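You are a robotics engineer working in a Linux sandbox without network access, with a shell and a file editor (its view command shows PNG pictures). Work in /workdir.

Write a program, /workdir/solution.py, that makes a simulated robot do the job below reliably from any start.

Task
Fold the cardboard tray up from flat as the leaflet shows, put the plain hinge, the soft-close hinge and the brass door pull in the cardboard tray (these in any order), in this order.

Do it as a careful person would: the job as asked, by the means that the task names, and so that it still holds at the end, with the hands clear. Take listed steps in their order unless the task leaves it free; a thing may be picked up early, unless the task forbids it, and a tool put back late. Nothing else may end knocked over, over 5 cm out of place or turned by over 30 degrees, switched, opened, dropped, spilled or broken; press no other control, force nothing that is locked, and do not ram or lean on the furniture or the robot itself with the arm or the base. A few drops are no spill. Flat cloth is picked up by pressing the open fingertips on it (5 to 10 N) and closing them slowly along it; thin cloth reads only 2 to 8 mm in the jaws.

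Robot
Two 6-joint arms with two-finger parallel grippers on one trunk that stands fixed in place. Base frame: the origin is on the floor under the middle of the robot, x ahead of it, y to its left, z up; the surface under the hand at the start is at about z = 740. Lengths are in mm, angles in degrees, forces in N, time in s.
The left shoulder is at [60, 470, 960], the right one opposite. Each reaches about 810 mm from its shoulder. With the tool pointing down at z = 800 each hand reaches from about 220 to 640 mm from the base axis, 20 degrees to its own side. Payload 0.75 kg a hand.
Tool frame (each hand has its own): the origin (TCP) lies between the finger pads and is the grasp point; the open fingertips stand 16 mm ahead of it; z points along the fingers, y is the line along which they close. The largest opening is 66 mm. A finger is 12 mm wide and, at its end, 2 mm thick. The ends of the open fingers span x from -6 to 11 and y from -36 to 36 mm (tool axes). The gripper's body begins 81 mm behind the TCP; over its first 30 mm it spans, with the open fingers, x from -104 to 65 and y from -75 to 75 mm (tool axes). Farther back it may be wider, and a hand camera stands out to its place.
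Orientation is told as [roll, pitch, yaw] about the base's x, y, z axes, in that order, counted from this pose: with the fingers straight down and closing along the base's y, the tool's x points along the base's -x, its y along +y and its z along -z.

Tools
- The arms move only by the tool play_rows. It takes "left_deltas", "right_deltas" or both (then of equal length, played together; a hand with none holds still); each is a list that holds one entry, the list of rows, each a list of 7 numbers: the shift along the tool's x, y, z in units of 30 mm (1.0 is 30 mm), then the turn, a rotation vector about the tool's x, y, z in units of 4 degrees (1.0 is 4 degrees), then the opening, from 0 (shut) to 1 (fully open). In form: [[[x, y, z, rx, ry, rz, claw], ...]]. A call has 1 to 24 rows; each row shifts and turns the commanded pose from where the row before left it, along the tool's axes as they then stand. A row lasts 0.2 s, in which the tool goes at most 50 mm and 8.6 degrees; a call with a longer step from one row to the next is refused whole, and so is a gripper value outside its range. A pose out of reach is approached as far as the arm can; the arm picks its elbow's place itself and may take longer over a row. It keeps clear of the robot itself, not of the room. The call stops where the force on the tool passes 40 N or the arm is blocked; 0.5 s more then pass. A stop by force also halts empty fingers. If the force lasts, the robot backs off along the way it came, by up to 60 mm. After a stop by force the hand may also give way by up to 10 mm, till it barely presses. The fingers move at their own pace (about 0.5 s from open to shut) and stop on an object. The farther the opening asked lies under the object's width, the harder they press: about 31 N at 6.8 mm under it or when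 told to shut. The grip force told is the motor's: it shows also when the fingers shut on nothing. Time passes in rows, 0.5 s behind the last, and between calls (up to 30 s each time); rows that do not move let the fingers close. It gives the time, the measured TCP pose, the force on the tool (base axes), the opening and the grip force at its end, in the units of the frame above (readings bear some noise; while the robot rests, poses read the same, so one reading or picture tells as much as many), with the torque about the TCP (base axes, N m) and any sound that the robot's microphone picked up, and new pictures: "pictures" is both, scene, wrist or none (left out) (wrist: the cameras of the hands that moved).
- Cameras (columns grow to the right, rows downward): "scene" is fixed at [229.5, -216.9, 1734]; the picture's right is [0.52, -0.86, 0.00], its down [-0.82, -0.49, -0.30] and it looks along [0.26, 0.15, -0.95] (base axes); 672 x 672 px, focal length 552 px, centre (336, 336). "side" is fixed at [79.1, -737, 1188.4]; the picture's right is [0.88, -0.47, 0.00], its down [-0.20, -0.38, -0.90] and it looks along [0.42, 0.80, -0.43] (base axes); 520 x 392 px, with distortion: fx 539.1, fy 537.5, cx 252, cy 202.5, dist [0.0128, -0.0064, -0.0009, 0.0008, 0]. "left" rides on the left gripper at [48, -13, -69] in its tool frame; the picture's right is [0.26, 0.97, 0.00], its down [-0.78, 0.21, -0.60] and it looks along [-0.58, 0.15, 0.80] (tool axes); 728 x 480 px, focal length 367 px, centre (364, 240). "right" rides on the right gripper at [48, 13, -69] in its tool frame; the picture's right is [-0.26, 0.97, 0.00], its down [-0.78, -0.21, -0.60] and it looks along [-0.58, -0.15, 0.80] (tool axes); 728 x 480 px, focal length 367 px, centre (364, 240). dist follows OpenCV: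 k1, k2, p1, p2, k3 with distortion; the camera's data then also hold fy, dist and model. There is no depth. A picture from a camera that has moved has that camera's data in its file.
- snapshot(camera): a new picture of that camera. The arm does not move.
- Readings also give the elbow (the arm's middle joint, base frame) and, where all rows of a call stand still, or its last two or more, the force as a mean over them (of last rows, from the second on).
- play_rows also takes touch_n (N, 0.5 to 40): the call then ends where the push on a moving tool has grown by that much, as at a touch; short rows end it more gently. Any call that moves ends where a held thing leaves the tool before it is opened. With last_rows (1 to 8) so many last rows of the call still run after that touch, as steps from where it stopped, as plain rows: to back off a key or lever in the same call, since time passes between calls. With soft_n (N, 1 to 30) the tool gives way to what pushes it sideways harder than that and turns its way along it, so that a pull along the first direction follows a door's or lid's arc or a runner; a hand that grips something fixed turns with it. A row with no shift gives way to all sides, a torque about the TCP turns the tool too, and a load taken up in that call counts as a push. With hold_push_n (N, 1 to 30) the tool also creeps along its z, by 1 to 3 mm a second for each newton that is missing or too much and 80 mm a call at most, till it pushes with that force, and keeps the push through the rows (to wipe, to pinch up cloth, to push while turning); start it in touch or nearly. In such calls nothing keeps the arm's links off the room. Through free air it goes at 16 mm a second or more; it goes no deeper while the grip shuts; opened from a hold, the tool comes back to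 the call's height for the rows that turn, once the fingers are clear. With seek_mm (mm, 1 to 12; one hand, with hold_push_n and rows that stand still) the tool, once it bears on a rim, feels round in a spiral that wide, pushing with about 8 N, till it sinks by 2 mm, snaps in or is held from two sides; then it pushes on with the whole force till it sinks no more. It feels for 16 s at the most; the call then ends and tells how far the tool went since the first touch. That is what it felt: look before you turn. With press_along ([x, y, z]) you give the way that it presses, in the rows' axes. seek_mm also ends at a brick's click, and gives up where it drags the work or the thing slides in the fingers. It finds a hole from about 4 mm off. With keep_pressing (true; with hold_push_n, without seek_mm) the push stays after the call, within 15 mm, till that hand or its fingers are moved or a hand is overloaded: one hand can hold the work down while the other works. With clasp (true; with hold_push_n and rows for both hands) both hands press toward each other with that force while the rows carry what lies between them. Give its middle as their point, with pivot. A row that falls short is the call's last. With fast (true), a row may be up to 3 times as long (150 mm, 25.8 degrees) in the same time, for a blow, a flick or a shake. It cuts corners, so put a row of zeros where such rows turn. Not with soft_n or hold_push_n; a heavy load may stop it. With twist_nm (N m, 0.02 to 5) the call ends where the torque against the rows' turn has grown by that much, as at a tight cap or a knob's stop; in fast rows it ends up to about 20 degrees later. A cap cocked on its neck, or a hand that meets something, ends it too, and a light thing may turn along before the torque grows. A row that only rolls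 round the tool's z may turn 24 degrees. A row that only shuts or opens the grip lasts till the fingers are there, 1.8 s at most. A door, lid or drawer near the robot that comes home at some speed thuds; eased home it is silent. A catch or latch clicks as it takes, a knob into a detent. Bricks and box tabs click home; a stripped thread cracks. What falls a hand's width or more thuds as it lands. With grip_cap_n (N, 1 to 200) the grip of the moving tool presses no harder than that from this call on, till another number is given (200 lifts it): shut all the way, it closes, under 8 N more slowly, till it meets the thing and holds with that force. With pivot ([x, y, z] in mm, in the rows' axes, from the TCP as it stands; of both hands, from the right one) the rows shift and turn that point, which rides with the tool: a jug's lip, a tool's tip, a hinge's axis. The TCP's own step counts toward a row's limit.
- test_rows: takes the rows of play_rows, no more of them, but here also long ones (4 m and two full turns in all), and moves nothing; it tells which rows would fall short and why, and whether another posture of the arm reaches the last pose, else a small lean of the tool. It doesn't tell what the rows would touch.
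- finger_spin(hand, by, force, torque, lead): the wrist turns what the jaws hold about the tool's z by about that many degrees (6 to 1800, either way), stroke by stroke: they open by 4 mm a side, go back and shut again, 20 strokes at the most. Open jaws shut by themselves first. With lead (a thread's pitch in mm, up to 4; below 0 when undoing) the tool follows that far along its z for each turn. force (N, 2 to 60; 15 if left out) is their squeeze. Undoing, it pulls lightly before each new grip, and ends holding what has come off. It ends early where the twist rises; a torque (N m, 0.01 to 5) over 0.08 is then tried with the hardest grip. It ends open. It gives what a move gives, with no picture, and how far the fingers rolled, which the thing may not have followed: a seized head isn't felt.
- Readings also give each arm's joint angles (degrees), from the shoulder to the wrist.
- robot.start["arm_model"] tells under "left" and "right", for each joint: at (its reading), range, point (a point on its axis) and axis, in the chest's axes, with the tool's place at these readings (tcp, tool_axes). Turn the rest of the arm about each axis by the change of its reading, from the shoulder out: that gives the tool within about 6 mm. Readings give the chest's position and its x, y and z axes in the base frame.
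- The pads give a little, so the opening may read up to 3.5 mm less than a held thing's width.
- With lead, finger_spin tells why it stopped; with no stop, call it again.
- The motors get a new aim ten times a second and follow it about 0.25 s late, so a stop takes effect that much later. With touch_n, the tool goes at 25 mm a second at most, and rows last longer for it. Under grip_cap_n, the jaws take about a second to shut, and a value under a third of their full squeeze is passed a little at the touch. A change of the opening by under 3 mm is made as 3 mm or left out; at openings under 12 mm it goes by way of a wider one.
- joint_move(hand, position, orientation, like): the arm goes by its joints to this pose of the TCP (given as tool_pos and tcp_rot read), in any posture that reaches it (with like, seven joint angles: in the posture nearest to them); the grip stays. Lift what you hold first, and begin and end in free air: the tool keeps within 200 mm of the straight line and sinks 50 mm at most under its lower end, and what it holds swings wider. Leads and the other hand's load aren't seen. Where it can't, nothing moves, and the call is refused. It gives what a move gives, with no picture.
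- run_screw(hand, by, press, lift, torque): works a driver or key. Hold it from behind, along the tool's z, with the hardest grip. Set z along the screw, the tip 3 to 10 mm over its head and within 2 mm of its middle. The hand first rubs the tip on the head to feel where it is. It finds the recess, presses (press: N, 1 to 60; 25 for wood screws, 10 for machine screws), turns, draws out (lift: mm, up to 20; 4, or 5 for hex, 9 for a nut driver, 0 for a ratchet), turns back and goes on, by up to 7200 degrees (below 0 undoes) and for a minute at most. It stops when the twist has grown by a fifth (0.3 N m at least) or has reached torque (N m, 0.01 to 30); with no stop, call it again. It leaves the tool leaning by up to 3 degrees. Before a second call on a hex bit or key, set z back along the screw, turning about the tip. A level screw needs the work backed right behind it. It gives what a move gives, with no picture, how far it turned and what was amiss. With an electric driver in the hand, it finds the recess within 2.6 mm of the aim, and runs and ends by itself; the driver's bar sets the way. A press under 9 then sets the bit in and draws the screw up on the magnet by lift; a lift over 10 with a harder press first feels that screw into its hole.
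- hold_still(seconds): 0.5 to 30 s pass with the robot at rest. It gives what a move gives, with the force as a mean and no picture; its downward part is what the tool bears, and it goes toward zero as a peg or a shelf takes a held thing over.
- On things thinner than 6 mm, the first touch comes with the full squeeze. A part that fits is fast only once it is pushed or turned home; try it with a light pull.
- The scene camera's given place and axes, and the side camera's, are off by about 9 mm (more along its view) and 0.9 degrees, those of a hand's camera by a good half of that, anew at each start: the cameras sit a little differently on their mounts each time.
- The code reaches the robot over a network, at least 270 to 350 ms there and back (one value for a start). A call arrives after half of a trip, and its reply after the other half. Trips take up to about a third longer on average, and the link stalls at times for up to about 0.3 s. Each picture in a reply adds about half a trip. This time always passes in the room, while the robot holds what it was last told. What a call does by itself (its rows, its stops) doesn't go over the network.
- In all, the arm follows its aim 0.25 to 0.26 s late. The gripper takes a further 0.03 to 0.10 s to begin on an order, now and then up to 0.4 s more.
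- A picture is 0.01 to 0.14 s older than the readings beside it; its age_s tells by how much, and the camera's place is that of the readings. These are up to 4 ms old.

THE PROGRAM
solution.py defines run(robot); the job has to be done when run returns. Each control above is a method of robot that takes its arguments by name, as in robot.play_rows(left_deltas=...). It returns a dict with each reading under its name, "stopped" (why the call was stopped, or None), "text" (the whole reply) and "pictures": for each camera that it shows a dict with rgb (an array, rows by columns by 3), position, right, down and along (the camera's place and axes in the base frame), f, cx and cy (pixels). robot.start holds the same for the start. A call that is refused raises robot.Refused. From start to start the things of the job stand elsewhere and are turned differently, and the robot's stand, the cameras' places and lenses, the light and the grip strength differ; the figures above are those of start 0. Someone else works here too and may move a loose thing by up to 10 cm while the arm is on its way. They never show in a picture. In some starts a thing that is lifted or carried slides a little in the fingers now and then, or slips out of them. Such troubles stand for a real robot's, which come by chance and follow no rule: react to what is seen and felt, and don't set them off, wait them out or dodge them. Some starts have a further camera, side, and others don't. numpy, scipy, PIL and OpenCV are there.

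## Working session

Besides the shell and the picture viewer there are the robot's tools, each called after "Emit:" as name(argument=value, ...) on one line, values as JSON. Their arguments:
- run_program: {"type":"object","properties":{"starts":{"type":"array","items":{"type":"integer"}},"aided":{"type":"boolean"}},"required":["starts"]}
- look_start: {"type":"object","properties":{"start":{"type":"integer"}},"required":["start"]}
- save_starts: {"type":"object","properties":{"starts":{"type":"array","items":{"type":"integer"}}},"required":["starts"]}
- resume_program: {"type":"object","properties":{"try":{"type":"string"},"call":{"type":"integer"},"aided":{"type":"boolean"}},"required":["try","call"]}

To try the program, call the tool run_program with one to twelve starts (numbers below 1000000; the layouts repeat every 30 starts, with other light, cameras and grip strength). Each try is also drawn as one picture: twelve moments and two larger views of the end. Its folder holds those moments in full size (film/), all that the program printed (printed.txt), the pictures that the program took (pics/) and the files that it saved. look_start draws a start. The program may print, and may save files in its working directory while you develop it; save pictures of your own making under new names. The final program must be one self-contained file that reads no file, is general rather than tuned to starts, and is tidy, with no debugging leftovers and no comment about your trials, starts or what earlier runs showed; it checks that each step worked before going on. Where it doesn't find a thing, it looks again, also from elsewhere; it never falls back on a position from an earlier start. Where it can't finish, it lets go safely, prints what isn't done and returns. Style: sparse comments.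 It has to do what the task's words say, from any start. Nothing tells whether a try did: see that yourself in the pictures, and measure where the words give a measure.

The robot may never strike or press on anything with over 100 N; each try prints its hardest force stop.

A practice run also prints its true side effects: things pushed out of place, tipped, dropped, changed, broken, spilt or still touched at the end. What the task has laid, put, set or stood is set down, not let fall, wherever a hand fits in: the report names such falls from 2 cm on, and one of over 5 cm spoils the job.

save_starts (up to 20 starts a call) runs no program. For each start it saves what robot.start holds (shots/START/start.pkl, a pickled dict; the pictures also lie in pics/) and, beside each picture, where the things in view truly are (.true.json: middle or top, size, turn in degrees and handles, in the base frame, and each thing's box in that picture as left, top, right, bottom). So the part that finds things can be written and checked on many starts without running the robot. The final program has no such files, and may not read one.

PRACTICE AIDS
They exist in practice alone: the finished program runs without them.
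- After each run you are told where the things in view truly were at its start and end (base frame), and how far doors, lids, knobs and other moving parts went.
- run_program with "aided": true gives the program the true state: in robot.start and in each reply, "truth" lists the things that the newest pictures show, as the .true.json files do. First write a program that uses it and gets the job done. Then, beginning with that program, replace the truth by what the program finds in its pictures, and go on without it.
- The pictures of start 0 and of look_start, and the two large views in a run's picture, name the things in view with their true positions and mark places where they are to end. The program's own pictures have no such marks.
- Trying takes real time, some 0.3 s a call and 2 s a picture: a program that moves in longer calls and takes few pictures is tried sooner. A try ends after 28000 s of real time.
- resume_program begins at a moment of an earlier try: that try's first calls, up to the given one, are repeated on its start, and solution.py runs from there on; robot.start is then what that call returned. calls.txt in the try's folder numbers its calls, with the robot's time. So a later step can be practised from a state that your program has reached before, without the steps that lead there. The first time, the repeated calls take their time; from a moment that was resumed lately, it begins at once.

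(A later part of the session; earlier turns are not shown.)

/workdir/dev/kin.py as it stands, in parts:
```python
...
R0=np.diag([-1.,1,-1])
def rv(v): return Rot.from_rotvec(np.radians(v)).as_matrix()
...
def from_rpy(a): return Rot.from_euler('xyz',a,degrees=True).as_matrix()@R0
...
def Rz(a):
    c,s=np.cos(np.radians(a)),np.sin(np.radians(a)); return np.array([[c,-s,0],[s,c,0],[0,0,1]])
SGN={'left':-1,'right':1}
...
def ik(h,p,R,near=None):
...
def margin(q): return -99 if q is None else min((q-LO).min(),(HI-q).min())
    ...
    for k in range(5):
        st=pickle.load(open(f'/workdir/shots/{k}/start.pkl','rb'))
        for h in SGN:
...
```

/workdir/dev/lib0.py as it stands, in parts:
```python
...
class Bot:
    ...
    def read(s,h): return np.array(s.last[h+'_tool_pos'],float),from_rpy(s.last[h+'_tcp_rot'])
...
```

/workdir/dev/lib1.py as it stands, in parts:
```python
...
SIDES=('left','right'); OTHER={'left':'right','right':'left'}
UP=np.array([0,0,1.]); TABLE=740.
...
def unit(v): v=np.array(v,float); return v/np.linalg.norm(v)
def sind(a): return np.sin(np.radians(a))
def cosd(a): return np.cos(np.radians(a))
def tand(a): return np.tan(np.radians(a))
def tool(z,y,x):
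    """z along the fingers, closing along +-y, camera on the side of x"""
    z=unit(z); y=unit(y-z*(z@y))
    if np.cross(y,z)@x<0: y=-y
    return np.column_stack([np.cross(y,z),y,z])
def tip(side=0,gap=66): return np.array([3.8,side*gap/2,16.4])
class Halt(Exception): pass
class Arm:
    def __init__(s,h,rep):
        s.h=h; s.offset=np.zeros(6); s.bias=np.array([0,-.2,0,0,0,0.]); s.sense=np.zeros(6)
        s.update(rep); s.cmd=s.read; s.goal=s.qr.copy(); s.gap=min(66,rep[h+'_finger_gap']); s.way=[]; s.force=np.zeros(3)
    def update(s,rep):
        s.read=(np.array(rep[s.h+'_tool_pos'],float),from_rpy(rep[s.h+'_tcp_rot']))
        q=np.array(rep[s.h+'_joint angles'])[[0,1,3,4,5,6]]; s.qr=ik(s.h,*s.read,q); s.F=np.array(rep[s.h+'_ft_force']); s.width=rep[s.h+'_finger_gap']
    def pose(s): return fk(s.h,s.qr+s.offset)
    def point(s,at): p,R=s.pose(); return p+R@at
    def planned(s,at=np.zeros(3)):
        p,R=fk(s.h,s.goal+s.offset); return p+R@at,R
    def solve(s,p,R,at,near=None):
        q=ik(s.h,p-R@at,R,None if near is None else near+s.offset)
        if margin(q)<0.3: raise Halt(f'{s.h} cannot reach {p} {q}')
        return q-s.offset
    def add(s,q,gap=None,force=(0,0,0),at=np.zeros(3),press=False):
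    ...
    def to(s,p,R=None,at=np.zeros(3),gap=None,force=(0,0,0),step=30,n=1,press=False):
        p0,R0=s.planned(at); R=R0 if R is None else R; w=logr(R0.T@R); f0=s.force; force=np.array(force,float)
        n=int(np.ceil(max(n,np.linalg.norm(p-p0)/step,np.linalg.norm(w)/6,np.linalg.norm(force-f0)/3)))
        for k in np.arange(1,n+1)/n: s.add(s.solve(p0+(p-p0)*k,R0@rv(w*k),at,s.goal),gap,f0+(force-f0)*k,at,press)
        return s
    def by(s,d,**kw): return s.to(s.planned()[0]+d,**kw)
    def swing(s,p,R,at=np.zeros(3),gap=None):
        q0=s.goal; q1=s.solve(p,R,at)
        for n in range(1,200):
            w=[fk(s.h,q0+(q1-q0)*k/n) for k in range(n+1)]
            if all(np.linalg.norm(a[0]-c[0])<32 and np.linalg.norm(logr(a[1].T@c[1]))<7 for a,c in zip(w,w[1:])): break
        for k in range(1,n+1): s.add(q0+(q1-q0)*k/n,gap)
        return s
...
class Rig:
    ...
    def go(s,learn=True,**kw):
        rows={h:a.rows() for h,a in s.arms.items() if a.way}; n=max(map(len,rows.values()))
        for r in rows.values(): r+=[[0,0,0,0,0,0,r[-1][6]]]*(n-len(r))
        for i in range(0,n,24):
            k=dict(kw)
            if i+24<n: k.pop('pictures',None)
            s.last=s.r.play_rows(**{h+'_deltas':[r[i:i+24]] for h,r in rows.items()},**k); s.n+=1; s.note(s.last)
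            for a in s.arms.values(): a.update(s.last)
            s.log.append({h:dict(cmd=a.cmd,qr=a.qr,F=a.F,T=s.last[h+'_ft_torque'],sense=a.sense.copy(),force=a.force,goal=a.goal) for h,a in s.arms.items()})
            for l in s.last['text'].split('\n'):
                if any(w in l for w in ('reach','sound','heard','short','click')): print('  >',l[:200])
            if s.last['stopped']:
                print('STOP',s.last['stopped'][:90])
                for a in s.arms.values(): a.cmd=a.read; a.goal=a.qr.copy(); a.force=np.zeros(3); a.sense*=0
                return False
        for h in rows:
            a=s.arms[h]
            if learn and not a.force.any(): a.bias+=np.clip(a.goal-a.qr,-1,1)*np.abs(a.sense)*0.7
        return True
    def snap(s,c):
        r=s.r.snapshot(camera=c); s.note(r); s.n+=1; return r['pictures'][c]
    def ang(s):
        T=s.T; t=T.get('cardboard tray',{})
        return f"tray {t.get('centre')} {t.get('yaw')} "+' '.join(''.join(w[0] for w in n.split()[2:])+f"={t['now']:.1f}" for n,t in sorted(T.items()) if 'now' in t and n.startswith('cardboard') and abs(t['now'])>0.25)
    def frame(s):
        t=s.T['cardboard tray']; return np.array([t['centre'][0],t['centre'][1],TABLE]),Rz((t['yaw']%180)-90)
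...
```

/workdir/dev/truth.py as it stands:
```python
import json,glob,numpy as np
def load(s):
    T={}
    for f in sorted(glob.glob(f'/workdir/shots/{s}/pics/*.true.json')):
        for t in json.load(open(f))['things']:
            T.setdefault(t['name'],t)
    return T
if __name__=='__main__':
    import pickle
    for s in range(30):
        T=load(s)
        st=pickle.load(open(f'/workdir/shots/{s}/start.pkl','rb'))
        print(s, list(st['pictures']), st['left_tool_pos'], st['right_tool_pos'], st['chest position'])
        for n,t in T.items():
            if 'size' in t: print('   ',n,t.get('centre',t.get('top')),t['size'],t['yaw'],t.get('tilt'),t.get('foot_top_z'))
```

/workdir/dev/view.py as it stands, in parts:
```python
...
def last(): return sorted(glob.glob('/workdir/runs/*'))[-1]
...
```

```bash
cd /workdir; python3 - <<'E'
import sys; sys.path.insert(0,'dev')
from truth import load
import json
T=load(18)
for n in ('cardboard tray','cardboard tray left inner wall','plain hinge'):
    print(json.dumps(T[n])[:600])
print(list(T))
for s in range(30):
    T=load(s); f=lambda n:(f"{T[n]['centre'][0]:4.0f},{T[n]['centre'][1]:4.0f},{T[n]['yaw']%180-(90 if 'tray' in n else 0):4.0f}" if n in T else ' '*14)
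    print(f'{s:2d}',' | '.join(f(n) for n in ('cardboard tray','plain hinge','soft-close hinge','brass door pull')),[ (n,t.get('centre'),t.get('yaw')) for n,t in T.items() if 'leaflet' in n])
E
cat dev/geom.py | head -40
```

```text
{"name": "cardboard tray", "centre": [444.0, -6.0, 741.0], "size": [211.0, 142.0, 2.0], "yaw": -80.0, "tilt": 0, "foot_top_z": [740.0, 742.0], "box": [66, 29, 343, 208]}
{"name": "cardboard tray left inner wall", "centre": [411.0, 179.0, 741.0], "handles": [[408.0, 197.0, 741.0]], "moves": "turns", "axis": [0.98, 0.18, 0.0], "pivot": [416.0, 154.0, 741.0], "now": 0.0, "shut_open": [90.0, 0.0], "box": [389, 68, 472, 211]}
{"name": "plain hinge", "centre": [343.0, -306.0, 750.0], "size": [100.0, 56.0, 21.0], "yaw": -1.0, "tilt": 0, "foot_top_z": [740.0, 761.0]}
['cardboard tray', 'plain hinge', 'cardboard tray inside', 'soft-close hinge', 'brass door pull', 'cardboard tray right front ear', 'cardboard tray right outer wall', 'cardboard tray right wall top', 'cardboard tray left front ear', 'cardboard tray right inner wall', 'cardboard tray left outer wall', 'cardboard tray left wall top', 'cardboard tray front wall', 'cardboard tray left inner wall', 'cardboard tray right back ear', 'cardboard tray left back ear']
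 0  416, -23, -13 |  403,-289,  65 |  571,-290,  42 |  528, 352,  22 []
 1  416,  42,  11 |  298,-306, 155 |  452,-349, 116 |  434, 341,  94 []
 2  515, -40,  11 |  373,-331,  75 |  575,-315,   1 |  573, 327,  43 []
 3  445, -77,   8 |  303,-306,  20 |  433,-369,  58 |  439, 362,   7 []
 4  442,   4, -20 |  467,-430,   1 |  501,-318,  85 |  507, 392,  13 []
 5  465,  70, -20 |  408,-274, 111 |  527,-347, 103 |  671, 287, 177 []
 6  512, -14,   8 |  412,-295,  66 |  614,-300,  96 |  405, 382,  28 []
 7  424, -13, -35 |  392,-236,   3 |  577,-264, 177 |  368, 292,   2 []
 8  438,  51,  13 |  400,-253,  96 |  614,-283, 128 |  404, 340, 113 []
 9  485, -56,  -7 |  404,-314, 106 |  590,-456,  83 |  584, 318,  76 []
10  421, -18,   7 |  400,-309,  83 |  519,-251, 174 |  385, 341,  47 []
11  435,  85, -33 |  460,-278, 128 |  572,-342,  76 |  294, 345,  63 []
12  404,-126, -13 |  360,-323, 130 |  599,-327,  67 |  635, 371,  81 []
13  437,-127,   6 |  429,-455, 140 |  579,-336, 138 |  669, 255,  69 []
14  388, -56,   2 |  418,-345,  84 |  547,-290, 126 |  334, 304, 118 []
15  384, 147,  -7 |  303,-202, 122 |  564,-251, 107 |  248, 351, 115 []
16  499,  50, -20 |  457,-346,  43 |  634,-267,  42 |  406, 280,  11 []
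17  415, 132, -32 |  258,-238,   5 |  502,-236,  73 |  259, 342, 136 []
18  444,  -6,  10 |  343,-306, 179 |  554,-272,  11 |  368, 429, 175 []
19  371, -11, -26 |  360,-417,  34 |  420,-280,  67 |  370, 339,  36 []
20  414,   4, -38 |  403,-423,  26 |  494,-300,  22 |  345, 301,   3 []
21  496,  96, -29 |  406,-265,  75 |  649,-162,  89 |  368, 345, 148 []
22  393, -15, -22 |  352,-278, 134 |  601,-301, 162 |  345, 375,  44 []
23  482,  45, -21 |  408,-333, 156 |  542,-381,  25 |  402, 422,  15 []
24  489, -72,  -2 |  467,-331, 129 |  722,-201,  41 |  439, 322, 122 []
25  505,  27,   3 |  422,-342,  73 |  578,-353,  36 |  541, 306,  11 []
26  368,-124,  10 |  417,-429, 133 |  616,-349,  18 |  561, 311, 139 []
27  426, -88,  15 |  349,-348, 124 |  532,-454,  99 |  477, 390,   2 []
28  504,  21,  -8 |  319,-236,   0 |  600,-259,  53 |  414, 286,   2 []
29  422,   8,  14 |  465,-287,  74 |  575,-320,  84 |  360, 385, 105 []
from truth import load
import numpy as np, collections
acc=collections.defaultdict(list)
for s in range(30):
    T=load(s)
    t=T['cardboard tray']; c=np.array(t['centre']); a=np.radians(t['yaw'])
    R=np.array([[np.cos(a),-np.sin(a),0],[np.sin(a),np.cos(a),0],[0,0,1]])
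    for n,t in T.items():
        if n.startswith('cardboard tray '):
            for k in ['centre','pivot','top']:
                if k in t: acc[n,k].append(R.T@(np.array(t[k])-c))
            if 'axis' in t: acc[n,'axis'].append(R.T@np.array(t['axis']))
            if 'handles' in t: acc[n,'handles'].append(R.T@(np.array(t['handles'][0])-c))
for k in sorted(acc):
    v=np.array(acc[k]); print(k,len(v),np.round(v.mean(0),1),np.round(v.std(0),1))
```

View /workdir/runs/022_start18/film/11_101s.png

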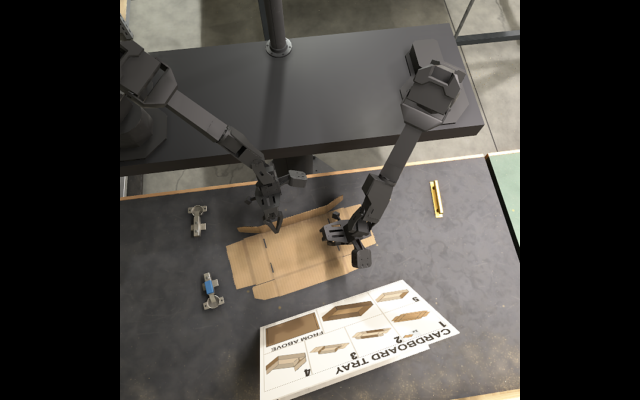

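View /workdir/start0/pics/000_side.png

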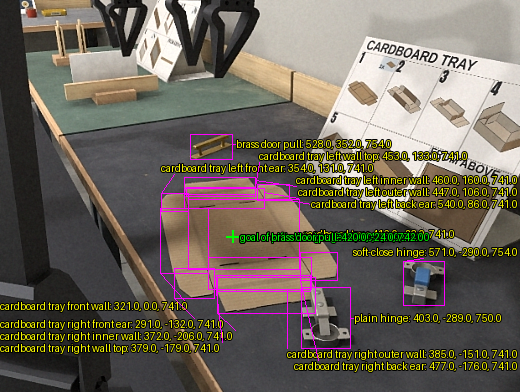

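```bash
mkdir -p /workdir/dev && cd /workdir/dev && cat > fold1.py <<'E'
from lib1 import *
HOME=(np.array([405,0,TABLE]),-10)
HX,HY,WALL,CARD=70.9,105.8,52.6,1.7
class Fold(Rig):
    verbose=True
    def W(s,x,y,z): return s.c+s.F@[x,y,z]
    def L(s,p): return s.F.T@(p-s.c)
    def arm(s,e): return s.left if e>0 else s.right
    def locate(s,cam='scene'):
        s.snap(cam); s.c,s.F=s.frame(); s.X,s.Y=s.F[:,0],s.F[:,1]
    def move(s,**kw):
        if not s.go(**kw): raise Halt('stopped')
    def rep(s,tag,a,at,cam=None):
        if cam: s.snap(cam)
        print(f'{tag:9s}',s.L(a.point(at)),s.L(a.planned(at)[0]),s.F.T@a.F,a.width,s.ang()[5:] if cam else '')
    def rise(s,a,z=150):
        p=a.planned()[0]; a.to(np.array([p[0],p[1],max(p[2],TABLE+z)]))
    def park(s,*arms):
        for a in arms: s.rise(a)
        s.move()
        for a in arms:
            e=-SGN[a.h]; a.swing(np.array([340,e*260,TABLE+200]),tool(-UP,np.array([1,.5*e,0]),np.array([0,e,0])),gap=66)
        s.move()
    def stance(s,e,x,y,lean=30):
        a=s.arm(e); R=tool(-UP-e*s.Y*tand(lean),s.Y,-s.X)
        a.swing(s.W(x,e*y,120),R,tip(),gap=0); a.to(s.W(x,e*y,12),at=tip()); return a
    def press(s,a,f):
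        p=a.planned(tip())[0]; p[2]=TABLE+CARD+1; a.to(p,at=tip(),force=-UP*f,press=True)
    def hold(s,e,x,y,lean=30):
        a=s.stance(e,x,y,lean); s.move(); s.press(a,14); s.move(); return a
    def unpress(s,a): a.to(a.planned(tip())[0]+UP*10,at=tip(),n=4)
    def drag(s):
        arms=[s.stance(e,0,130,25) for e in (1,-1)]; s.move()
        for a in arms: s.press(a,7)
        s.move()
        spots=[s.L(a.point(tip())) for a in arms]; c0,y0=s.c,np.degrees(np.arctan2(s.X[1],s.X[0])); R0=[a.planned()[1] for a in arms]
        for k in range(2):
            n=int(max(np.linalg.norm(HOME[0]-c0)+2.3*abs(HOME[1]-y0),1)/8)+1
            for t in np.arange(1,n+1)/n:
                for a,q,R in zip(arms,spots,R0):
                    f=lambda t:c0+(HOME[0]-c0)*t+Rz(y0+(HOME[1]-y0)*t)@[q[0],q[1],CARD+1]
                    d=unit(f(t+.01)-f(t)); a.add(a.solve(f(t),Rz((HOME[1]-y0)*t)@R,tip(),a.goal),None,-UP*7+d*2.2,tip())
            s.move()
            for a in arms: s.rep('drag',a,tip())
            break
        for a in arms: a.to(a.point(tip()),at=tip(),force=-UP*4,press=True); s.unpress(a)
        s.move(); s.park(*arms)
    def squeeze(s,side,e,tilt=2.5,down=23,cap=13):
        a=s.arm(e); n=s.X*side; y=e*80
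        R=tool(-UP-n*tand(tilt),s.X,s.Y*e); sd=np.sign(R[:,1]@n); inner=tip(-sd); P=s.W(side*61.5,y,CARD)
        def rep(tag,cam=None):
            if cam: s.snap(cam)
            print(tag,s.L(a.point(tip(-sd,a.width))),s.L(a.point(tip(sd,a.width))),s.F.T@a.F,s.F.T@s.last[a.h+'_ft_torque']*10,a.width,s.last[a.h+'_finger_force'],s.ang()[5:] if cam else '')
        a.swing(P+UP*120,R,inner,gap=66); a.to(P+UP*25,at=inner); s.move()
        a.to(P+UP*6,at=inner,step=8); s.move(); rep('above')
        a.to(P+UP*.5,at=inner,step=3); s.move(learn=False); rep('touch')
        a.to(P,at=inner,force=-UP*down,press=True); s.move(); rep('press')
        a.to(P,at=inner,force=-UP*down,press=True,gap=40,n=6); s.move(grip_cap_n=cap); rep('shut',a.h)
        at=tip(-sd,a.width); P=a.planned(at)[0]; axis=np.cross(n,UP); held=0
        for t in (16,24,32):
            a.to(P,rv(axis*t)@R,at=at,force=-UP*down,n=5,press=True); s.move(); rep(f'turn {t}',a.h)
            if a.width<52: break
            held=t
        a.to(P,at=at,force=-UP*6,press=True); a.to(P,at=at,gap=66,n=2); a.by(UP*50); s.move(grip_cap_n=200); rep('free',a.h)
        return held
    def wall(s,side,e,peak=145,wait=8):
        a=s.arm(e); n=s.X*side; y=e*65; lean=20
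        R=tool(-UP-n*tand(lean)-e*s.Y*tand(15 if side>0 else 5),s.X,s.Y*e); at=tip(np.sign(R[:,1]@n))
        pt=lambda u,z:s.W(side*(HX+u),y,z)
        a.swing(pt(60,70),R,at,gap=66); s.move()
        o=s.hold(-e,-side*20,70)
        a.to(pt(60,10),at=at); s.move()
        a.to(pt(60,.5),at=at,step=4,force=-UP*2); s.move(); s.rep('land',a,at)
        a.to(pt(50,.5),at=at,step=4,force=-UP*2-n*1.5); s.move(); s.rep('under',a,at,a.h)
        def arc(t):
            k=np.interp(t,[5,20,60],[4,6,12]); f=lean+5
            if t<90-f: u,z=WALL*cosd(t)-k*sind(f),WALL*sind(t)-k*cosd(f)
            else: u,z=(WALL-k)*cosd(t),(WALL-k)*sind(t)
            out=n*sind(t)-UP*cosd(t)
            return pt(u,z+.85)+out*.85,-out*1.8-(n*cosd(t)+UP*sind(t))*np.interp(t,[20,50],[1.5,0])
        for t in np.linspace(10,peak,22):
            p,f=arc(t); a.add(a.solve(p,R,at,a.goal),None,f,at)
            if s.verbose and t<12 or abs(t-42)<1: s.move(); s.rep(f'arc {t:.0f}',a,at,a.h)
        s.move(); s.rep('peak',a,at,a.h)
        s.r.hold_still(seconds=wait); s.n+=1; s.rep('held',a,at,a.h)
        for t in np.linspace(peak,70,6): a.to(arc(t)[0],at=at)
        a.by(UP*60); s.unpress(o); s.move(); s.rep('free',a,at,a.h); s.park(a,o)
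    def ear(s,side,e,gap=11):
        a=s.arm(e); n=s.X*side; m=s.Y*e
        R=tool(-UP-m*tand(15),s.X,m); sd=np.sign(R[:,1]@n); z=27
        def put(u,v,out,f=(0,0,0)):
            g=float(np.clip(out-u,0,66)); a.to(s.W(side*(HX+u),e*(103.4+v),z),R,tip(-sd,g),gap=g,force=f,step=12) if g==a.gap else a.add(a.solve(s.W(side*(HX+u),e*(103.4+v),z),R,tip(-sd,g),a.goal),g,f,tip(-sd,g))
        a.swing(s.W(side*(HX+42),e*(103.4+32),110),R,tip(),gap=0); a.to(s.W(side*(HX+42),e*(103.4+32),z),at=tip()); s.move()
        for u,v,out in [(32,32,32),(22,32,30),(12,32,28),(2,32,26),(-8,30,24),(-17,25,22),(-24,17,20),(-29,8,20),(-30,-2,18),(-28,-11,16),(-24,-19,12),(-18,-25,8),(-13,-28,4),(2.5-gap,-28,2.5)]:
            put(u,v,out)
            if (u,v) in ((2,32),(-29,8),(-24,-19)): s.move(); s.rep(f'ear {u}',a,tip(-sd,a.gap),a.h)
        put(2.5-gap,-28,2.5); s.move(); s.rep('pinch',a,tip(-sd,a.gap),a.h)
        for u,v,out in [(-14,-26,8),(-24,-19,14),(-30,-5,18),(-30,8,18),(-30,22,18)]: put(u,v,out)
        a.by(UP*80); s.move(); s.rep('free',a,tip(-sd,a.gap),a.h)
E
cat > fake.py <<'E'
"""Offline stand-in: follows the commands exactly and reports joint margins and clearances."""
import pickle
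from lib1 import *
from scipy.spatial.transform import Rotation as Rot
def rpy(R): return Rot.from_matrix(R@R0.T).as_euler('xyz',degrees=True)
BOX=[((-104,-25,-125),(-55,25,-81)),((-60,-75,-111),(40,75,-81)),((30,-35,-100),(68,35,-60)),((-35,-40,-230),(35,40,-111))]
def cloud():
    P=[]
    for a,b in BOX:
        g=np.stack(np.meshgrid(*[np.linspace(u,v,max(2,int((v-u)/14)+1)) for u,v in zip(a,b)]),-1).reshape(-1,3); P.append(g)
    return np.vstack(P)
CL=cloud()
def dist(P):
    return np.min([np.linalg.norm(np.maximum(np.maximum(np.array(a)-P,P-np.array(b)),0),axis=1).min() for a,b in BOX])
class Fake:
    def __init__(s,k=18,tray=(405,0,-10)):
        s.start=pickle.load(open(f'/workdir/shots/{k}/start.pkl','rb')); s.state=dict(s.start); s.tray=tray; s.rows=0
        s.pose={h:(np.array(s.start[h+'_tool_pos']),from_rpy(s.start[h+'_tcp_rot'])) for h in SIDES}; s.q={h:np.array(s.start[h+'_joint angles'])[[0,1,3,4,5,6]] for h in SIDES}
        s.start['truth']=s.reply()['truth']; s.reset()
    def reset(s): s.worst=dict(margin=99,hands=999,slab=999,xmax=0,low=999)
    def reply(s):
        r=dict(s.state); r.update(stopped=None,text='',pictures={c:None for c in ('scene','side','left','right')},truth=[dict(name='cardboard tray',centre=[s.tray[0],s.tray[1],741],yaw=s.tray[2]+90)]); return r
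    def snapshot(s,**k): return s.reply()
    hold_still=snapshot
    def play_rows(s,**kw):
        R={h:kw[h+'_deltas'][0] for h in SIDES if h+'_deltas' in kw}; w=s.worst
        for i in range(len(list(R.values())[0])):
            s.rows+=1
            for h,rows in R.items():
                r=np.array(rows[i]); p,Q=s.pose[h]; s.pose[h]=p+Q@r[:3]*30,Q@rv(r[3:6]*4); s.q[h]=ik(h,*s.pose[h],s.q[h])
                s.state.update({h+'_tool_pos':s.pose[h][0],h+'_tcp_rot':rpy(s.pose[h][1]),h+'_joint angles':np.insert(s.q[h],2,0),h+'_finger_gap':max(r[6]*66,57 if kw.get('grip_cap_n',200)<99 or 39<r[6]*66<41 else 0)})
                w['margin']=min(w['margin'],margin(s.q[h]))
            C={h:s.pose[h][0]+CL@s.pose[h][1].T for h in SIDES}
            w['hands']=min(w['hands'],dist((C['left']-s.pose['right'][0])@s.pose['right'][1])); A=np.vstack(list(C.values()))
            w['slab']=min(w['slab'],np.hypot(np.maximum(A[:,0]-190,0),np.maximum(A[:,2]-833,0)).min()); w['xmax']=max(w['xmax'],(A[:,0]-.35*(A[:,2]-740)).max()); w['low']=min(w['low'],A[:,2].min()-740)
        return s.reply()
    def tell(s,tag): print('##',tag,{k:int(v) for k,v in s.worst.items()},s.rows,file=__import__('sys').stderr); s.reset()
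E
cat > f1.py <<'E'
from fold1 import *; from fake import *
for tray in [(405,0,-10),(415,15,-7)]:
    r=Fake(tray=tray); b=Fold(r); b.locate(); b.park(b.left,b.right); r.tell('park')
    b.drag(); r.tell('drag')
    for side,e in ((-1,1),(1,-1)):
        b.squeeze(side,e); r.tell('squeeze'); b.wall(side,e); r.tell('wall')
    for e in (1,-1):
        o=b.hold(-e,0,70)
        for side in (-1,1): b.ear(side,e); r.tell(f'ear {side} {e}')
        b.unpress(o); b.park(b.left,b.right)
E
python3 f1.py >/dev/null
```

```text
## park {'margin': 38, 'hands': 102, 'slab': 190, 'xmax': 379, 'low': 262} 11
/workdir/dev/lib1.py:11: RuntimeWarning: invalid value encountered in divide
  def unit(v): v=np.array(v,float); return v/np.linalg.norm(v)
numpy/linalg/_linalg.py:2431: RuntimeWarning: invalid value encountered in det
  r = _umath_linalg.det(a, signature=signature)
Traceback (most recent call last):
  File "/workdir/dev/f1.py", line 4, in <module>
    b.drag(); r.tell('drag')
    ~~~~~~^^
  File "/workdir/dev/fold1.py", line 43, in drag
    s.move()
    ~~~~~~^^
  File "/workdir/dev/fold1.py", line 12, in move
    if not s.go(**kw): raise Halt('stopped')
           ~~~~^^^^^^
  File "/workdir/dev/lib1.py", line 73, in go
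    rows={h:a.rows() for h,a in s.arms.items() if a.way}; n=max(map(len,rows.values()))
            ~~~~~~^^
  File "/workdir/dev/lib1.py", line 62, in rows
    d,w=R.T@(q-p),logr(R.T@Q); n=int(np.ceil(max(1e-6,np.linalg.norm(d)/48,np.linalg.norm(w)/8.3)))
                  ~~~~^^^^^^^
  File "/workdir/dev/kin.py", line 5, in logr
    def logr(R): return np.degrees(Rot.from_matrix(R).as_rotvec())
                                   ~~~~~~~~~~~~~~~^^^
  File "scipy/spatial/transform/_rotation.pyx", line 1159, in scipy.spatial.transform._rotation.Rotation.from_matrix
numpy.linalg.LinAlgError: SVD did not converge
```

```bash
cd /workdir/dev && sed -i 's/def unit(v): v=np.array(v,float); return v\/np.linalg.norm(v)/def unit(v): v=np.array(v,float); return v\/max(np.linalg.norm(v),1e-9)/' lib1.py && python3 f1.py >/dev/null
```

```text
## park {'margin': 38, 'hands': 102, 'slab': 190, 'xmax': 379, 'low': 262} 11
## drag {'margin': 27, 'hands': 204, 'slab': 111, 'xmax': 516, 'low': 52} 53
## squeeze {'margin': 13, 'hands': 146, 'slab': 38, 'xmax': 440, 'low': 38} 108
## wall {'margin': 23, 'hands': 35, 'slab': 9, 'xmax': 481, 'low': 34} 194
## squeeze {'margin': 6, 'hands': 162, 'slab': 141, 'xmax': 548, 'low': 37} 252
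## wall {'margin': 2, 'hands': 46, 'slab': 139, 'xmax': 570, 'low': 34} 335
## ear -1 1 {'margin': 29, 'hands': 73, 'slab': 56, 'xmax': 461, 'low': 35} 391
## ear 1 1 {'margin': 10, 'hands': 69, 'slab': 119, 'xmax': 586, 'low': 35} 426
## ear -1 -1 {'margin': 23, 'hands': 75, 'slab': 10, 'xmax': 511, 'low': 33} 501
## ear 1 -1 {'margin': 25, 'hands': 70, 'slab': 120, 'xmax': 525, 'low': 33} 535
## park {'margin': 38, 'hands': 102, 'slab': 190, 'xmax': 379, 'low': 262} 11
## drag {'margin': 28, 'hands': 204, 'slab': 106, 'xmax': 517, 'low': 48} 57
## squeeze {'margin': 14, 'hands': 154, 'slab': 46, 'xmax': 444, 'low': 39} 111
## wall {'margin': 24, 'hands': 36, 'slab': 17, 'xmax': 500, 'low': 33} 197
Traceback (most recent call last):
  File "/workdir/dev/f1.py", line 6, in <module>
    b.squeeze(side,e); r.tell('squeeze'); b.wall(side,e); r.tell('wall')
    ~~~~~~~~~^^^^^^^^
  File "/workdir/dev/fold1.py", line 54, in squeeze
    a.swing(P+UP*120,R,inner,gap=66); a.to(P+UP*25,at=inner); s.move()
    ~~~~~~~^^^^^^^^^^^^^^^^^^^^^^^^^
  File "/workdir/dev/lib1.py", line 53, in swing
    q0=s.goal; q1=s.solve(p,R,at)
                  ~~~~~~~^^^^^^^^
  File "/workdir/dev/lib1.py", line 35, in solve
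    if margin(q)<0.3: raise Halt(f'{s.h} cannot reach {p} {q}')
                      ^^^^^^^^^^^^^^^^^^^^^^^^^^^^^^^^^^^^^^^^^
lib1.Halt: right cannot reach [466.3 -71.9 861.7] None
```

```bash
cd /workdir/dev && python3 - <<'E'
import re
s=open('fold1.py').read()
s=s.replace("a.swing(P+UP*120,R,inner,gap=66)","a.swing(P+UP*75,R,inner,gap=66)").replace("HOME=(np.array([405,0,TABLE]),-10)","HOME=(np.array([402,0,TABLE]),-12)")
s=s.replace("tand(15 if side>0 else 5)","tand(20 if side>0 else 5)").replace("e*(103.4+32),110)","e*(103.4+32),85)").replace("a.by(UP*80); s.move(); s.rep('free'","a.by(UP*58); s.move(); s.rep('free'")
s=s.replace("""        for a in arms: s.rise(a)
        s.move()
""","""        for a in arms: a.by([0,-SGN[a.h]*40,max(0,TABLE+110-a.planned()[0][2])]) if a.planned()[0][2]>TABLE+75 else s.rise(a,90)
        s.move()
""")
open('fold1.py','w').write(s)
s=open('f1.py').read().replace("[(405,0,-10),(415,15,-7)]","[(402,0,-12),(410,10,-9)]"); open('f1.py','w').write(s)
E
python3 f1.py >/dev/null
```

```text
## park {'margin': 40, 'hands': 147, 'slab': 189, 'xmax': 378, 'low': 260} 12
## drag {'margin': 27, 'hands': 204, 'slab': 101, 'xmax': 520, 'low': 51} 53
## squeeze {'margin': 13, 'hands': 152, 'slab': 37, 'xmax': 441, 'low': 38} 106
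## wall {'margin': 23, 'hands': 38, 'slab': 8, 'xmax': 471, 'low': 33} 192
## squeeze {'margin': 8, 'hands': 161, 'slab': 134, 'xmax': 543, 'low': 37} 247
## wall {'margin': 9, 'hands': 69, 'slab': 140, 'xmax': 560, 'low': 34} 326
## ear -1 1 {'margin': 30, 'hands': 71, 'slab': 58, 'xmax': 453, 'low': 36} 381
## ear 1 1 {'margin': 8, 'hands': 68, 'slab': 111, 'xmax': 589, 'low': 36} 415
## ear -1 -1 {'margin': 22, 'hands': 75, 'slab': 10, 'xmax': 514, 'low': 33} 487
## ear 1 -1 {'margin': 26, 'hands': 70, 'slab': 97, 'xmax': 517, 'low': 33} 519
## park {'margin': 40, 'hands': 147, 'slab': 189, 'xmax': 378, 'low': 260} 12
## drag {'margin': 27, 'hands': 203, 'slab': 94, 'xmax': 519, 'low': 45} 56
## squeeze {'margin': 14, 'hands': 158, 'slab': 43, 'xmax': 443, 'low': 39} 109
## wall {'margin': 24, 'hands': 38, 'slab': 14, 'xmax': 488, 'low': 31} 193
## squeeze {'margin': 2, 'hands': 155, 'slab': 147, 'xmax': 555, 'low': 35} 250
## wall {'margin': 2, 'hands': 69, 'slab': 142, 'xmax': 572, 'low': 35} 331
## ear -1 1 {'margin': 28, 'hands': 73, 'slab': 59, 'xmax': 469, 'low': 35} 385
## ear 1 1 {'margin': 11, 'hands': 69, 'slab': 127, 'xmax': 588, 'low': 35} 418
## ear -1 -1 {'margin': 23, 'hands': 74, 'slab': 10, 'xmax': 514, 'low': 34} 490
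## ear 1 -1 {'margin': 22, 'hands': 69, 'slab': 109, 'xmax': 533, 'low': 34} 522
```

```bash
cd /workdir/dev && cat >> fold1.py <<'E'
    def mark(s,name):
        pickle.dump((s.arms,s.n),open(name+'.pkl','wb')); print(f'== {name}: call {s.n}')
    def resume(s,run,name):
        import glob; s.arms,s.n=pickle.load(open(glob.glob(f'/workdir/runs/{run}*')[0]+f'/{name}.pkl','rb')); s.left,s.right=s.arms['left'],s.arms['right']
E
cat > ../solution.py <<'E'
import sys,os; sys.path.insert(0,'/workdir/dev')
from fold1 import *
def run(robot):
    b=Fold(robot); k=int(os.getcwd().split('start')[-1])
    for h in SIDES: b.arms[h].offset=np.array(OFFS[k][h])
    b.park(b.left,b.right); b.locate(); b.drag(); b.locate(); print(b.ang()); b.mark('dragged')
    for side,e in ((-1,1),(1,-1)):
        for k in range(3):
            held=b.squeeze(side,e,tilt=2.5+k*.7); b.locate(b.arm(e).h)
            if held: break
        b.mark(f'set{side}'); b.wall(side,e); b.locate(); b.mark(f'wall{side}')
E
```

```text
(no output)
```

Emit:
run_program(starts=[18], aided=true)

```text
start 18: the program ran to its end; ended at 208 s after 107 calls; force stops 0; side effects: none; picture: runs/023_start18/film.png
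truly, at the start (base frame, mm): cardboard tray middle [444.0, -6.0, 741.0], turned -80.0 degrees; plain hinge middle [343.0, -306.0, 750.0], turned -1.0 degrees; cardboard tray inside top [448.0, -5.0, 742.0], turned -80.0 degrees; soft-close hinge middle [554.0, -272.0, 754.0], turned -169.0 degrees; brass door pull middle [368.0, 429.0, 754.0], turned -5.0 degrees; cardboard tray right front ear middle [374.0, -156.0, 741.0], turned to 0.0 degrees (shut 90.0, open 0.0); cardboard tray right outer wall middle [467.0, -136.0, 741.0], turned to 0.0 degrees (shut 90.0, open 0.0); cardboard tray right wall top middle [472.0, -164.0, 741.0], turned to 0.0 degrees (shut 90.0, open 0.0); cardboard tray left front ear middle [326.0, 110.0, 741.0], turned to 0.0 degrees (shut 90.0, open 0.0); cardboard tray right inner wall middle [477.0, -191.0, 741.0], turned to 0.0 degrees (shut 90.0, open 0.0); cardboard tray left outer wall middle [421.0, 124.0, 741.0], turned to 0.0 degrees (shut 90.0, open 0.0); cardboard tray left wall top middle [416.0, 152.0, 741.0], turned to 0.0 degrees (shut 90.0, open 0.0); cardboard tray front wall middle [349.0, -23.0, 741.0], turned to 0.0 degrees (shut 90.0, open 0.0); cardboard tray left inner wall middle [411.0, 179.0, 741.0], turned to 0.0 degrees (shut 90.0, open 0.0); cardboard tray right back ear middle [562.0, -122.0, 741.0], turned to 0.0 degrees (shut 90.0, open 0.0); cardboard tray left back ear middle [515.0, 144.0, 741.0], turned to 0.0 degrees (shut 90.0, open 0.0)
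truly, at the end (base frame, mm): cardboard tray middle [414.0, -4.0, 741.0], turned -103.0 degrees; plain hinge middle [343.0, -306.0, 750.0], turned -1.0 degrees; cardboard tray inside top [418.0, -5.0, 742.0], turned -103.0 degrees; soft-close hinge middle [554.0, -272.0, 754.0], turned -169.0 degrees; brass door pull middle [368.0, 429.0, 754.0], turned -5.0 degrees; cardboard tray right inner wall middle [373.0, -187.0, 741.0], turned to -0.1 degrees (shut 90.0, open 0.0); cardboard tray right wall top middle [380.0, -160.0, 741.0], turned to -0.0 degrees (shut 90.0, open 0.0); cardboard tray left front ear middle [351.0, 149.0, 741.0], turned to 0.3 degrees (shut 90.0, open 0.0); cardboard tray right outer wall middle [386.0, -133.0, 741.0], turned to 0.3 degrees (shut 90.0, open 0.0); cardboard tray left inner wall middle [455.0, 180.0, 741.0], turned to -0.1 degrees (shut 90.0, open 0.0); cardboard tray right front ear middle [292.0, -115.0, 741.0], turned to 0.3 degrees (shut 90.0, open 0.0); cardboard tray left wall top middle [449.0, 153.0, 741.0], turned to 0.2 degrees (shut 90.0, open 0.0); cardboard tray right back ear middle [478.0, -156.0, 743.0], turned to 0.3 degrees (shut 90.0, open 0.0); cardboard tray left outer wall middle [443.0, 125.0, 741.0], turned to 0.1 degrees (shut 90.0, open 0.0); cardboard tray front wall middle [320.0, 17.0, 741.0], turned to 0.0 degrees (shut 90.0, open 0.0); cardboard tray left back ear middle [537.0, 107.0, 743.0], turned to 0.4 degrees (shut 90.0, open 0.0)
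truly, parts that move: cardboard tray right front ear turns from 90 (shut) to 0 (open) degrees: 0 at the start, 0 to 0.5 on the way, 0.3 at the end; cardboard tray right outer wall turns from 90 (shut) to 0 (open) degrees: 0 at the start, 0 to 0.4 on the way, 0.3 at the end; cardboard tray right wall top turns from 90 (shut) to 0 (open) degrees: 0 at the start, 0 to 0.2 on the way, -0 at the end; cardboard tray left front ear turns from 90 (shut) to 0 (open) degrees: 0 at the start, 0 to 1.1 on the way, 0.3 at the end; cardboard tray right inner wall turns from 90 (shut) to 0 (open) degrees: 0 at the start, -0.1 to 0 on the way, -0.1 at the end; cardboard tray left outer wall turns from 90 (shut) to 0 (open) degrees: 0 at the start, 0 to 0.4 on the way, 0.1 at the end; cardboard tray left wall top turns from 90 (shut) to 0 (open) degrees: 0 at the start, 0 to 0.5 on the way, 0.2 at the end; cardboard tray front wall turns from 90 (shut) to 0 (open) degrees: 0 at the start, 0 to 13.7 on the way, 0 at the end
1 
press [ 62.2 -81.    2.4] [128.  -80.2   1.2] [-7.4 -5.6 23.7] [ 2.1  8.8 -0.9] 65.9 1.1 
shut [ 63.2 -80.7   2.6] [124.6 -79.5   1.5] [-4.4 -3.3 26.5] [ 0.  10.2 -0.2] 61.4 11.9 [417.0, -6.0, 741.0] -99.0 lbe=0.4 lfe=0.9 lwt=0.4 rbe=0.3 rfe=0.3
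turn 16 [ 64.4 -80.5   2.4] [103.8 -80.4  10.6] [ 0.6  2.9 26.7] [-3.3  7.5  0.1] 40.3 0.1 [418.0, -5.0, 741.0] -100.0 lbe=0.4 lfe=0.7 low=0.4 lwt=0.4 rbe=0.3 rfe=0.3
free [ 59.7 -84.2  49.3] [123.9 -83.7  64.4] [ 0.9  0.4 -5.4] [ 1.2 -1.2  0.5] 65.9 0.1 [417.0, -5.0, 741.0] -100.0 lbe=0.4 lfe=0.6 lwt=0.4 rbe=0.3 rfe=0.3
above [ 62.3 -81.4   5.9] [128.1 -81.5   2.2] [-3.4 -3.6  3.1] [-2.3  0.6  0.1] 65.9 0.0 
touch [ 62.2 -81.    4.5] [127.6 -81.6   0.8] [ -7.1 -10.2   8.4] [-2.7 -0.5 -0.5] 65.5 0.1 
press [ 63.5 -81.3   2.3] [128.2 -81.5   0.7] [-8.  -6.4 27.6] [ 2.3  5.6 -2.5] 64.8 0.1 
shut [ 64.9 -80.7   2.4] [125.6 -79.7   1. ] [ 1.5  3.7 27.9] [-2.3 11.2  0.2] 60.7 12.2 [418.0, -5.0, 741.0] -99.0 bw=0.3 lbe=0.5 lfe=0.5 low=0.3 lwt=0.4 rbe=0.3 rfe=0.3
turn 16 [ 64.7 -81.2   2.4] [123.3 -80.5  14.8] [ 8.4  8.6 23. ] [-3.3  9.6  2.3] 59.9 12.5 [418.0, -5.0, 741.0] -100.0 bw=16.2 lbe=0.5 lfe=0.5 low=0.3 lwt=0.4 rbe=0.3 rfe=0.3
turn 24 [ 66.8 -81.    2.6] [104.5 -82.5  14.6] [-0.  -2.1 25.2] [-0.   3.6  1.1] 39.6 0.0 [421.0, -4.0, 741.0] -100.0 bw=4.0 lbe=0.5 lfe=0.4 low=0.3 lwt=0.4 rbe=0.3 rfe=0.3
free [ 61.2 -78.3  46.3] [122.5 -78.5  69.2] [ 0.2  0.2 -5.7] [ 1.3 -1.   0.9] 65.5 0.0 [419.0, -3.0, 741.0] -100.0 bw=4.1 lbe=0.4 lfe=0.3 lwt=0.4 rbe=0.3 rfe=0.3
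== set1: call 87
land      [130.2 -67.1   2.8] [130.9 -65.    0.5] [-14.  -14.5  15.1] 63.6 
under     [127.8 -67.7   3.3] [120.9 -65.    0.5] [17.4 11.7  1.1] 65.9 [419.0, -3.0, 741.0] -100.0 bw=4.1 lbe=0.4 lfe=0.3 rbe=0.3 rfe=0.3
arc 10    [122.2 -65.8   3.5] [120.9 -65.    4.9] [16.7 10.3 -5.3] 65.9 [419.0, -3.0, 741.0] -100.0 bw=4.3 lbe=0.4 lfe=0.3 rbe=0.3 rfe=0.3
arc 42    [113.5 -69.8  21.8] [106.5 -65.   27.1] [19.8 11.5 -6.2] 65.9 [415.0, -4.0, 741.0] -103.0 bw=22.4 lbe=0.4 lfe=0.3 rbe=0.3 rfe=0.3
peak      [ 29.5 -62.7  18.7] [ 38.1 -65.   24.8] [ 9.8  9.7 -5.1] 65.5 [415.0, -4.0, 741.0] -103.0 bw=5.0 lbe=0.4 lfe=0.3 rbe=0.3 rfe=0.3 row=0.3
held      [ 29.5 -62.7  18.7] [ 38.1 -65.   24.8] [ 9.8  9.7 -5.1] 65.5 [415.0, -4.0, 741.0] -103.0 bw=5.0 lbe=0.4 lfe=0.3 rbe=0.3 rfe=0.3 row=0.3
free      [ 83.2 -63.7  95.9] [ 85.6 -65.   98.7] [ 0.2  0.3 -4.7] 65.5 [414.0, -4.0, 741.0] -103.0 bw=5.0 lbe=0.4 lfe=0.3 rbe=0.3 rfe=0.3 row=0.3
== wall1: call 107
```

```bash
cd /workdir; cut -c1-135 runs/023_start18/printed.txt | head -48; ls runs/023_start18/pics | grep png | tr '\n' ' '
```

```text
drag      [ 10.2 139.9   2.8] [  7.4 137.4   2.7] [-8.3  7.2 12.4] 0.0 
drag      [ -94.2 -110.4    2.7] [ -91.8 -109.3    2.7] [8.9 1.  0.6] 0.0 
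tray [409.0, 3.0, 741.0] -98.0 lwt=0.5
== dragged: call 10
above [-63.   80.9   6.5] [-128.9   80.7    3.9] [-1.1  3.   2.3] [1.4 1.3 0.2] 65.9 0.0 
touch [-63.1  79.3   3.1] [-128.9   79.4    0.5] [-3.3  3.5  6.2] [2.1 1.9 0. ] 65.9 0.1 
press [-63.   80.7   2.2] [-128.9   79.9    0.5] [ 1.5  1.  25.3] [ 4.1 -5.7 -2.3] 65.9 0.1 
shut [-64.9  80.6   2. ] [-122.5   79.5    0.7] [-0.2  3.  22.6] [ 1.1 -9.2 -2.1] 57.7 12.4 [408.0, 3.0, 741.0] -98.0 fw=0.4 lwt=0.5
turn 16 [-67.4  80.8   2.6] [-108.9   81.6   11.6] [ 1.  -1.2 18.8] [ 0.6 -3.3 -1.1] 42.5 0.0 [404.0, 5.0, 741.0] -98.0 lwt=0.5 row=0.3
free [-61.4  80.   47.5] [-125.4   79.9   63.2] [ 0.4 -1.4 -5.6] [-1.3 -0.8  0.4] 65.9 0.0 [410.0, 2.0, 741.0] -98.0 lwt=0.5 rfe=0.5 ro
above [-61.6  78.8   8.4] [-127.3   78.9    4.3] [ 1.2 -1.2  3.2] [1.  1.5 0.5] 65.9 0.0 
touch [-63.1  80.7   4. ] [-128.9   80.6    0.3] [-3.5  3.1  7.9] [ 1.5  2.8 -0.3] 65.9 0.4 
press [-63.2  83.6   2.2] [-128.2   81.1    0.3] [ 3.8 -0.2 23.6] [ 3.2  6.  -1.7] 65.1 0.1 
shut [-68.   83.5   2.1] [-125.3   81.4    0.4] [-0.2  2.7 27.7] [ 2.5 -6.1 -0.5] 57.4 12.2 [406.0, 2.0, 741.0] -98.0 fw=0.3 lwt=0.5 rf
turn 16 [-70.3  83.9   2.5] [-111.6   84.4   11.3] [-1.   1.  18.7] [-0.  -4.9 -0.6] 42.2 0.1 [403.0, 3.0, 741.0] -99.0 lwt=0.5 rfe=0.3
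free [-62.1  80.8  47. ] [-126.3   80.4   61.9] [-0.1 -0.5 -5.2] [-1.2 -0.7  0.6] 65.9 0.0 [409.0, 0.0, 741.0] -99.0 lwt=0.5 rfe=0.4 ro
above [-61.9  79.2   9.9] [-127.6   79.     5.2] [ 1.4 -1.2  3.5] [1.  1.5 0.2] 65.9 0.2 
touch [-62.   79.7   5.2] [-127.7   79.6    0.5] [ 0.8 -1.2  9.2] [1.8 4.5 0.1] 65.9 0.1 
press [-63.1  82.7   3.6] [-127.7   80.     0.5] [ 2.2  1.3 20.6] [-0.4  3.  -1.1] 64.8 0.0 
shut [-76.5  81.7   1.8] [-126.8   79.9    0.2] [-1.4  2.2 26. ] [ 0.9 -0.7 -0.4] 50.3 13.2 [405.0, 1.0, 741.0] -98.0 lwt=0.4 rfe=0.4 r
turn 16 [-76.3  81.3   2.3] [-125.1   80.1   12.8] [-12.6   8.1  26.1] [ 0.8 -7.5  4. ] 50.0 12.0 [405.0, 0.0, 741.0] -98.0 fw=13.7 lwt
free [-61.9  79.7  47.2] [-126.2   80.    61.5] [ 0.5  0.5 -5.4] [-1.3 -0.7  0.2] 65.9 0.0 [418.0, -5.0, 741.0] -99.0 lfe=1.1 lwt=0.4 r
== set-1: call 43
land      [-133.5   68.1    1.2] [-130.9   65.     0.5] [-7.2  8.8 14.4] 65.9 
under     [-130.7   65.9    0.8] [-120.9   65.     0.5] [-20.7  15.5  20.4] 65.9 [418.0, -5.0, 741.0] -99.0 lfe=1.1 lwt=0.4 rbe=0.3 rfe
arc 10    [-109.    71.8    4.8] [-120.9   65.     4.9] [-1.3  1.4 -3.1] 65.9 [418.0, -5.0, 741.0] -99.0 lfe=1.1 lwt=0.4 rbe=0.3 rfe=0.
arc 42    [-98.2  69.3  25.2] [-106.5   65.    27.1] [-0.3 -0.5 -7.1] 65.9 [418.0, -5.0, 741.0] -99.0 lfe=1.1 lwt=0.4 rbe=0.3 rfe=0.3
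peak      [-31.6  67.3  22. ] [-38.1  65.   24.8] [-8.3  6.9  1.4] 65.9 [418.0, -5.0, 741.0] -99.0 lfe=1.1 lwt=0.4 rbe=0.3 rfe=0.3
held      [-31.6  67.3  22. ] [-38.1  65.   24.8] [-8.3  6.9  1.4] 65.9 [418.0, -5.0, 741.0] -99.0 lfe=1.1 lwt=0.4 rbe=0.3 rfe=0.3
free      [-85.4  67.9  94.3] [-85.6  65.   98.7] [ 0.6 -0.  -5.5] 65.9 [417.0, -6.0, 741.0] -100.0 lfe=1.0 lwt=0.4 rbe=0.3 rfe=0.3
== wall-1: call 63
above [ 61.9 -79.4   9.3] [127.8 -79.4   6.5] [-0.5 -0.8  3.3] [-1.3  1.7 -0.2] 65.9 0.0 
touch [ 62.1 -79.6   4. ] [128.  -79.6   1.4] [1.8 3.  3.4] [-1.8  2.1 -0.4] 65.9 0.1 
press [ 62.2 -81.    2.4] [128.  -80.2   1.2] [-7.4 -5.6 23.7] [ 2.1  8.8 -0.9] 65.9 1.1 
shut [ 63.2 -80.7   2.6] [124.6 -79.5   1.5] [-4.4 -3.3 26.5] [ 0.  10.2 -0.2] 61.4 11.9 [417.0, -6.0, 741.0] -99.0 lbe=0.4 lfe=0.9 lwt
turn 16 [ 64.4 -80.5   2.4] [103.8 -80.4  10.6] [ 0.6  2.9 26.7] [-3.3  7.5  0.1] 40.3 0.1 [418.0, -5.0, 741.0] -100.0 lbe=0.4 lfe=0.7 
free [ 59.7 -84.2  49.3] [123.9 -83.7  64.4] [ 0.9  0.4 -5.4] [ 1.2 -1.2  0.5] 65.9 0.1 [417.0, -5.0, 741.0] -100.0 lbe=0.4 lfe=0.6 lwt
above [ 62.3 -81.4   5.9] [128.1 -81.5   2.2] [-3.4 -3.6  3.1] [-2.3  0.6  0.1] 65.9 0.0 
touch [ 62.2 -81.    4.5] [127.6 -81.6   0.8] [ -7.1 -10.2   8.4] [-2.7 -0.5 -0.5] 65.5 0.1 
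press [ 63.5 -81.3   2.3] [128.2 -81.5   0.7] [-8.  -6.4 27.6] [ 2.3  5.6 -2.5] 64.8 0.1 
shut [ 64.9 -80.7   2.4] [125.6 -79.7   1. ] [ 1.5  3.7 27.9] [-2.3 11.2  0.2] 60.7 12.2 [418.0, -5.0, 741.0] -99.0 bw=0.3 lbe=0.5 lfe=
turn 16 [ 64.7 -81.2   2.4] [123.3 -80.5  14.8] [ 8.4  8.6 23. ] [-3.3  9.6  2.3] 59.9 12.5 [418.0, -5.0, 741.0] -100.0 bw=16.2 lbe=0.5
turn 24 [ 66.8 -81.    2.6] [104.5 -82.5  14.6] [-0.  -2.1 25.2] [-0.   3.6  1.1] 39.6 0.0 [421.0, -4.0, 741.0] -100.0 bw=4.0 lbe=0.5 l
free [ 61.2 -78.3  46.3] [122.5 -78.5  69.2] [ 0.2  0.2 -5.7] [ 1.3 -1.   0.9] 65.5 0.0 [419.0, -3.0, 741.0] -100.0 bw=4.1 lbe=0.4 lfe=
== set1: call 87
land      [130.2 -67.1   2.8] [130.9 -65.    0.5] [-14.  -14.5  15.1] 63.6 
under     [127.8 -67.7   3.3] [120.9 -65.    0.5] [17.4 11.7  1.1] 65.9 [419.0, -3.0, 741.0] -100.0 bw=4.1 lbe=0.4 lfe=0.3 rbe=0.3 rfe=
arc 10    [122.2 -65.8   3.5] [120.9 -65.    4.9] [16.7 10.3 -5.3] 65.9 [419.0, -3.0, 741.0] -100.0 bw=4.3 lbe=0.4 lfe=0.3 rbe=0.3 rfe=
000_left.png 000_right.png 000_scene.png 000_side.png 003_scene.png 012_scene.png 020_left.png 022_left.png 025_left.png 026_left.png 034_left.png 036_left.png 039_left.png 040_left.png 048_left.png 050_left.png 053_left.png 054_left.png 063_left.png 065_left.png 067_left.png 070_left.png 073_left.png 075_left.png 079_scene.png 086_right.png 089_right.png 091_right.png 092_right.png 100_right.png 102_right.png 104_right.png 107_right.png 108_right.png 116_right.png 118_right.png 120_right.png 123_right.png 125_right.png 128_right.png 131_scene.png 
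```

```bash
cd /workdir && cat > solution.py <<'E'
import sys,os; sys.path.insert(0,'/workdir/dev')
from fold1 import *
def trial(s,side,e,tilt,down,cap,top=13):
    a=s.arm(e); s.locate(a.h); n=s.X*side; y=e*80
    R=tool(-UP-n*tand(tilt),s.X,s.Y*e); sd=np.sign(R[:,1]@n); inner=tip(-sd); P=s.W(side*61.5,y,CARD)
    def st():
        s.snap(a.h); i,o=a.point(tip(-sd,a.width)),a.point(tip(sd,a.width))
        return f"[{o[2]-i[2]+1.7:.1f} {52.6*sind(s.T['cardboard tray '+('front' if side<0 else 'back')+' wall']['now']):.1f} g{a.width} N{s.last[a.h+'_finger_force']}]"
    a.swing(P+UP*40,R,inner,gap=66); s.move()
    a.to(P+UP*6,at=inner,step=8); s.move()
    a.to(P+UP*2,at=inner,step=3); s.move(learn=False)
    a.to(P,at=inner,force=-UP*down,press=True); s.move(); out=[st()]
    a.to(P,at=inner,force=-UP*down,press=True,gap=40,n=8); s.move(grip_cap_n=cap); out.append(st())
    at=tip(-sd,a.width); P=a.planned(at)[0]; axis=np.cross(n,UP)
    for t in np.arange(3,top+2,2.):
        a.to(P,rv(axis*t)@R,at=at,force=-UP*down,n=2,press=True); s.move(); out.append(st())
        if a.width<50: break
    a.to(P,at=at,force=-UP*6,press=True); a.to(P,at=at,gap=66,n=2); a.by(UP*40); s.move(grip_cap_n=200)
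    print(tilt,down,cap,' '.join(out))
def run(robot):
    b=Fold(robot); b.resume('023','dragged'); b.locate()
    for tilt,down,cap in [(3.2,20,5),(2,20,5),(3.2,20,8),(1,20,5),(2.5,23,13)]: trial(b,-1,1,tilt,down,cap)
E
```

```text
(no output)
```

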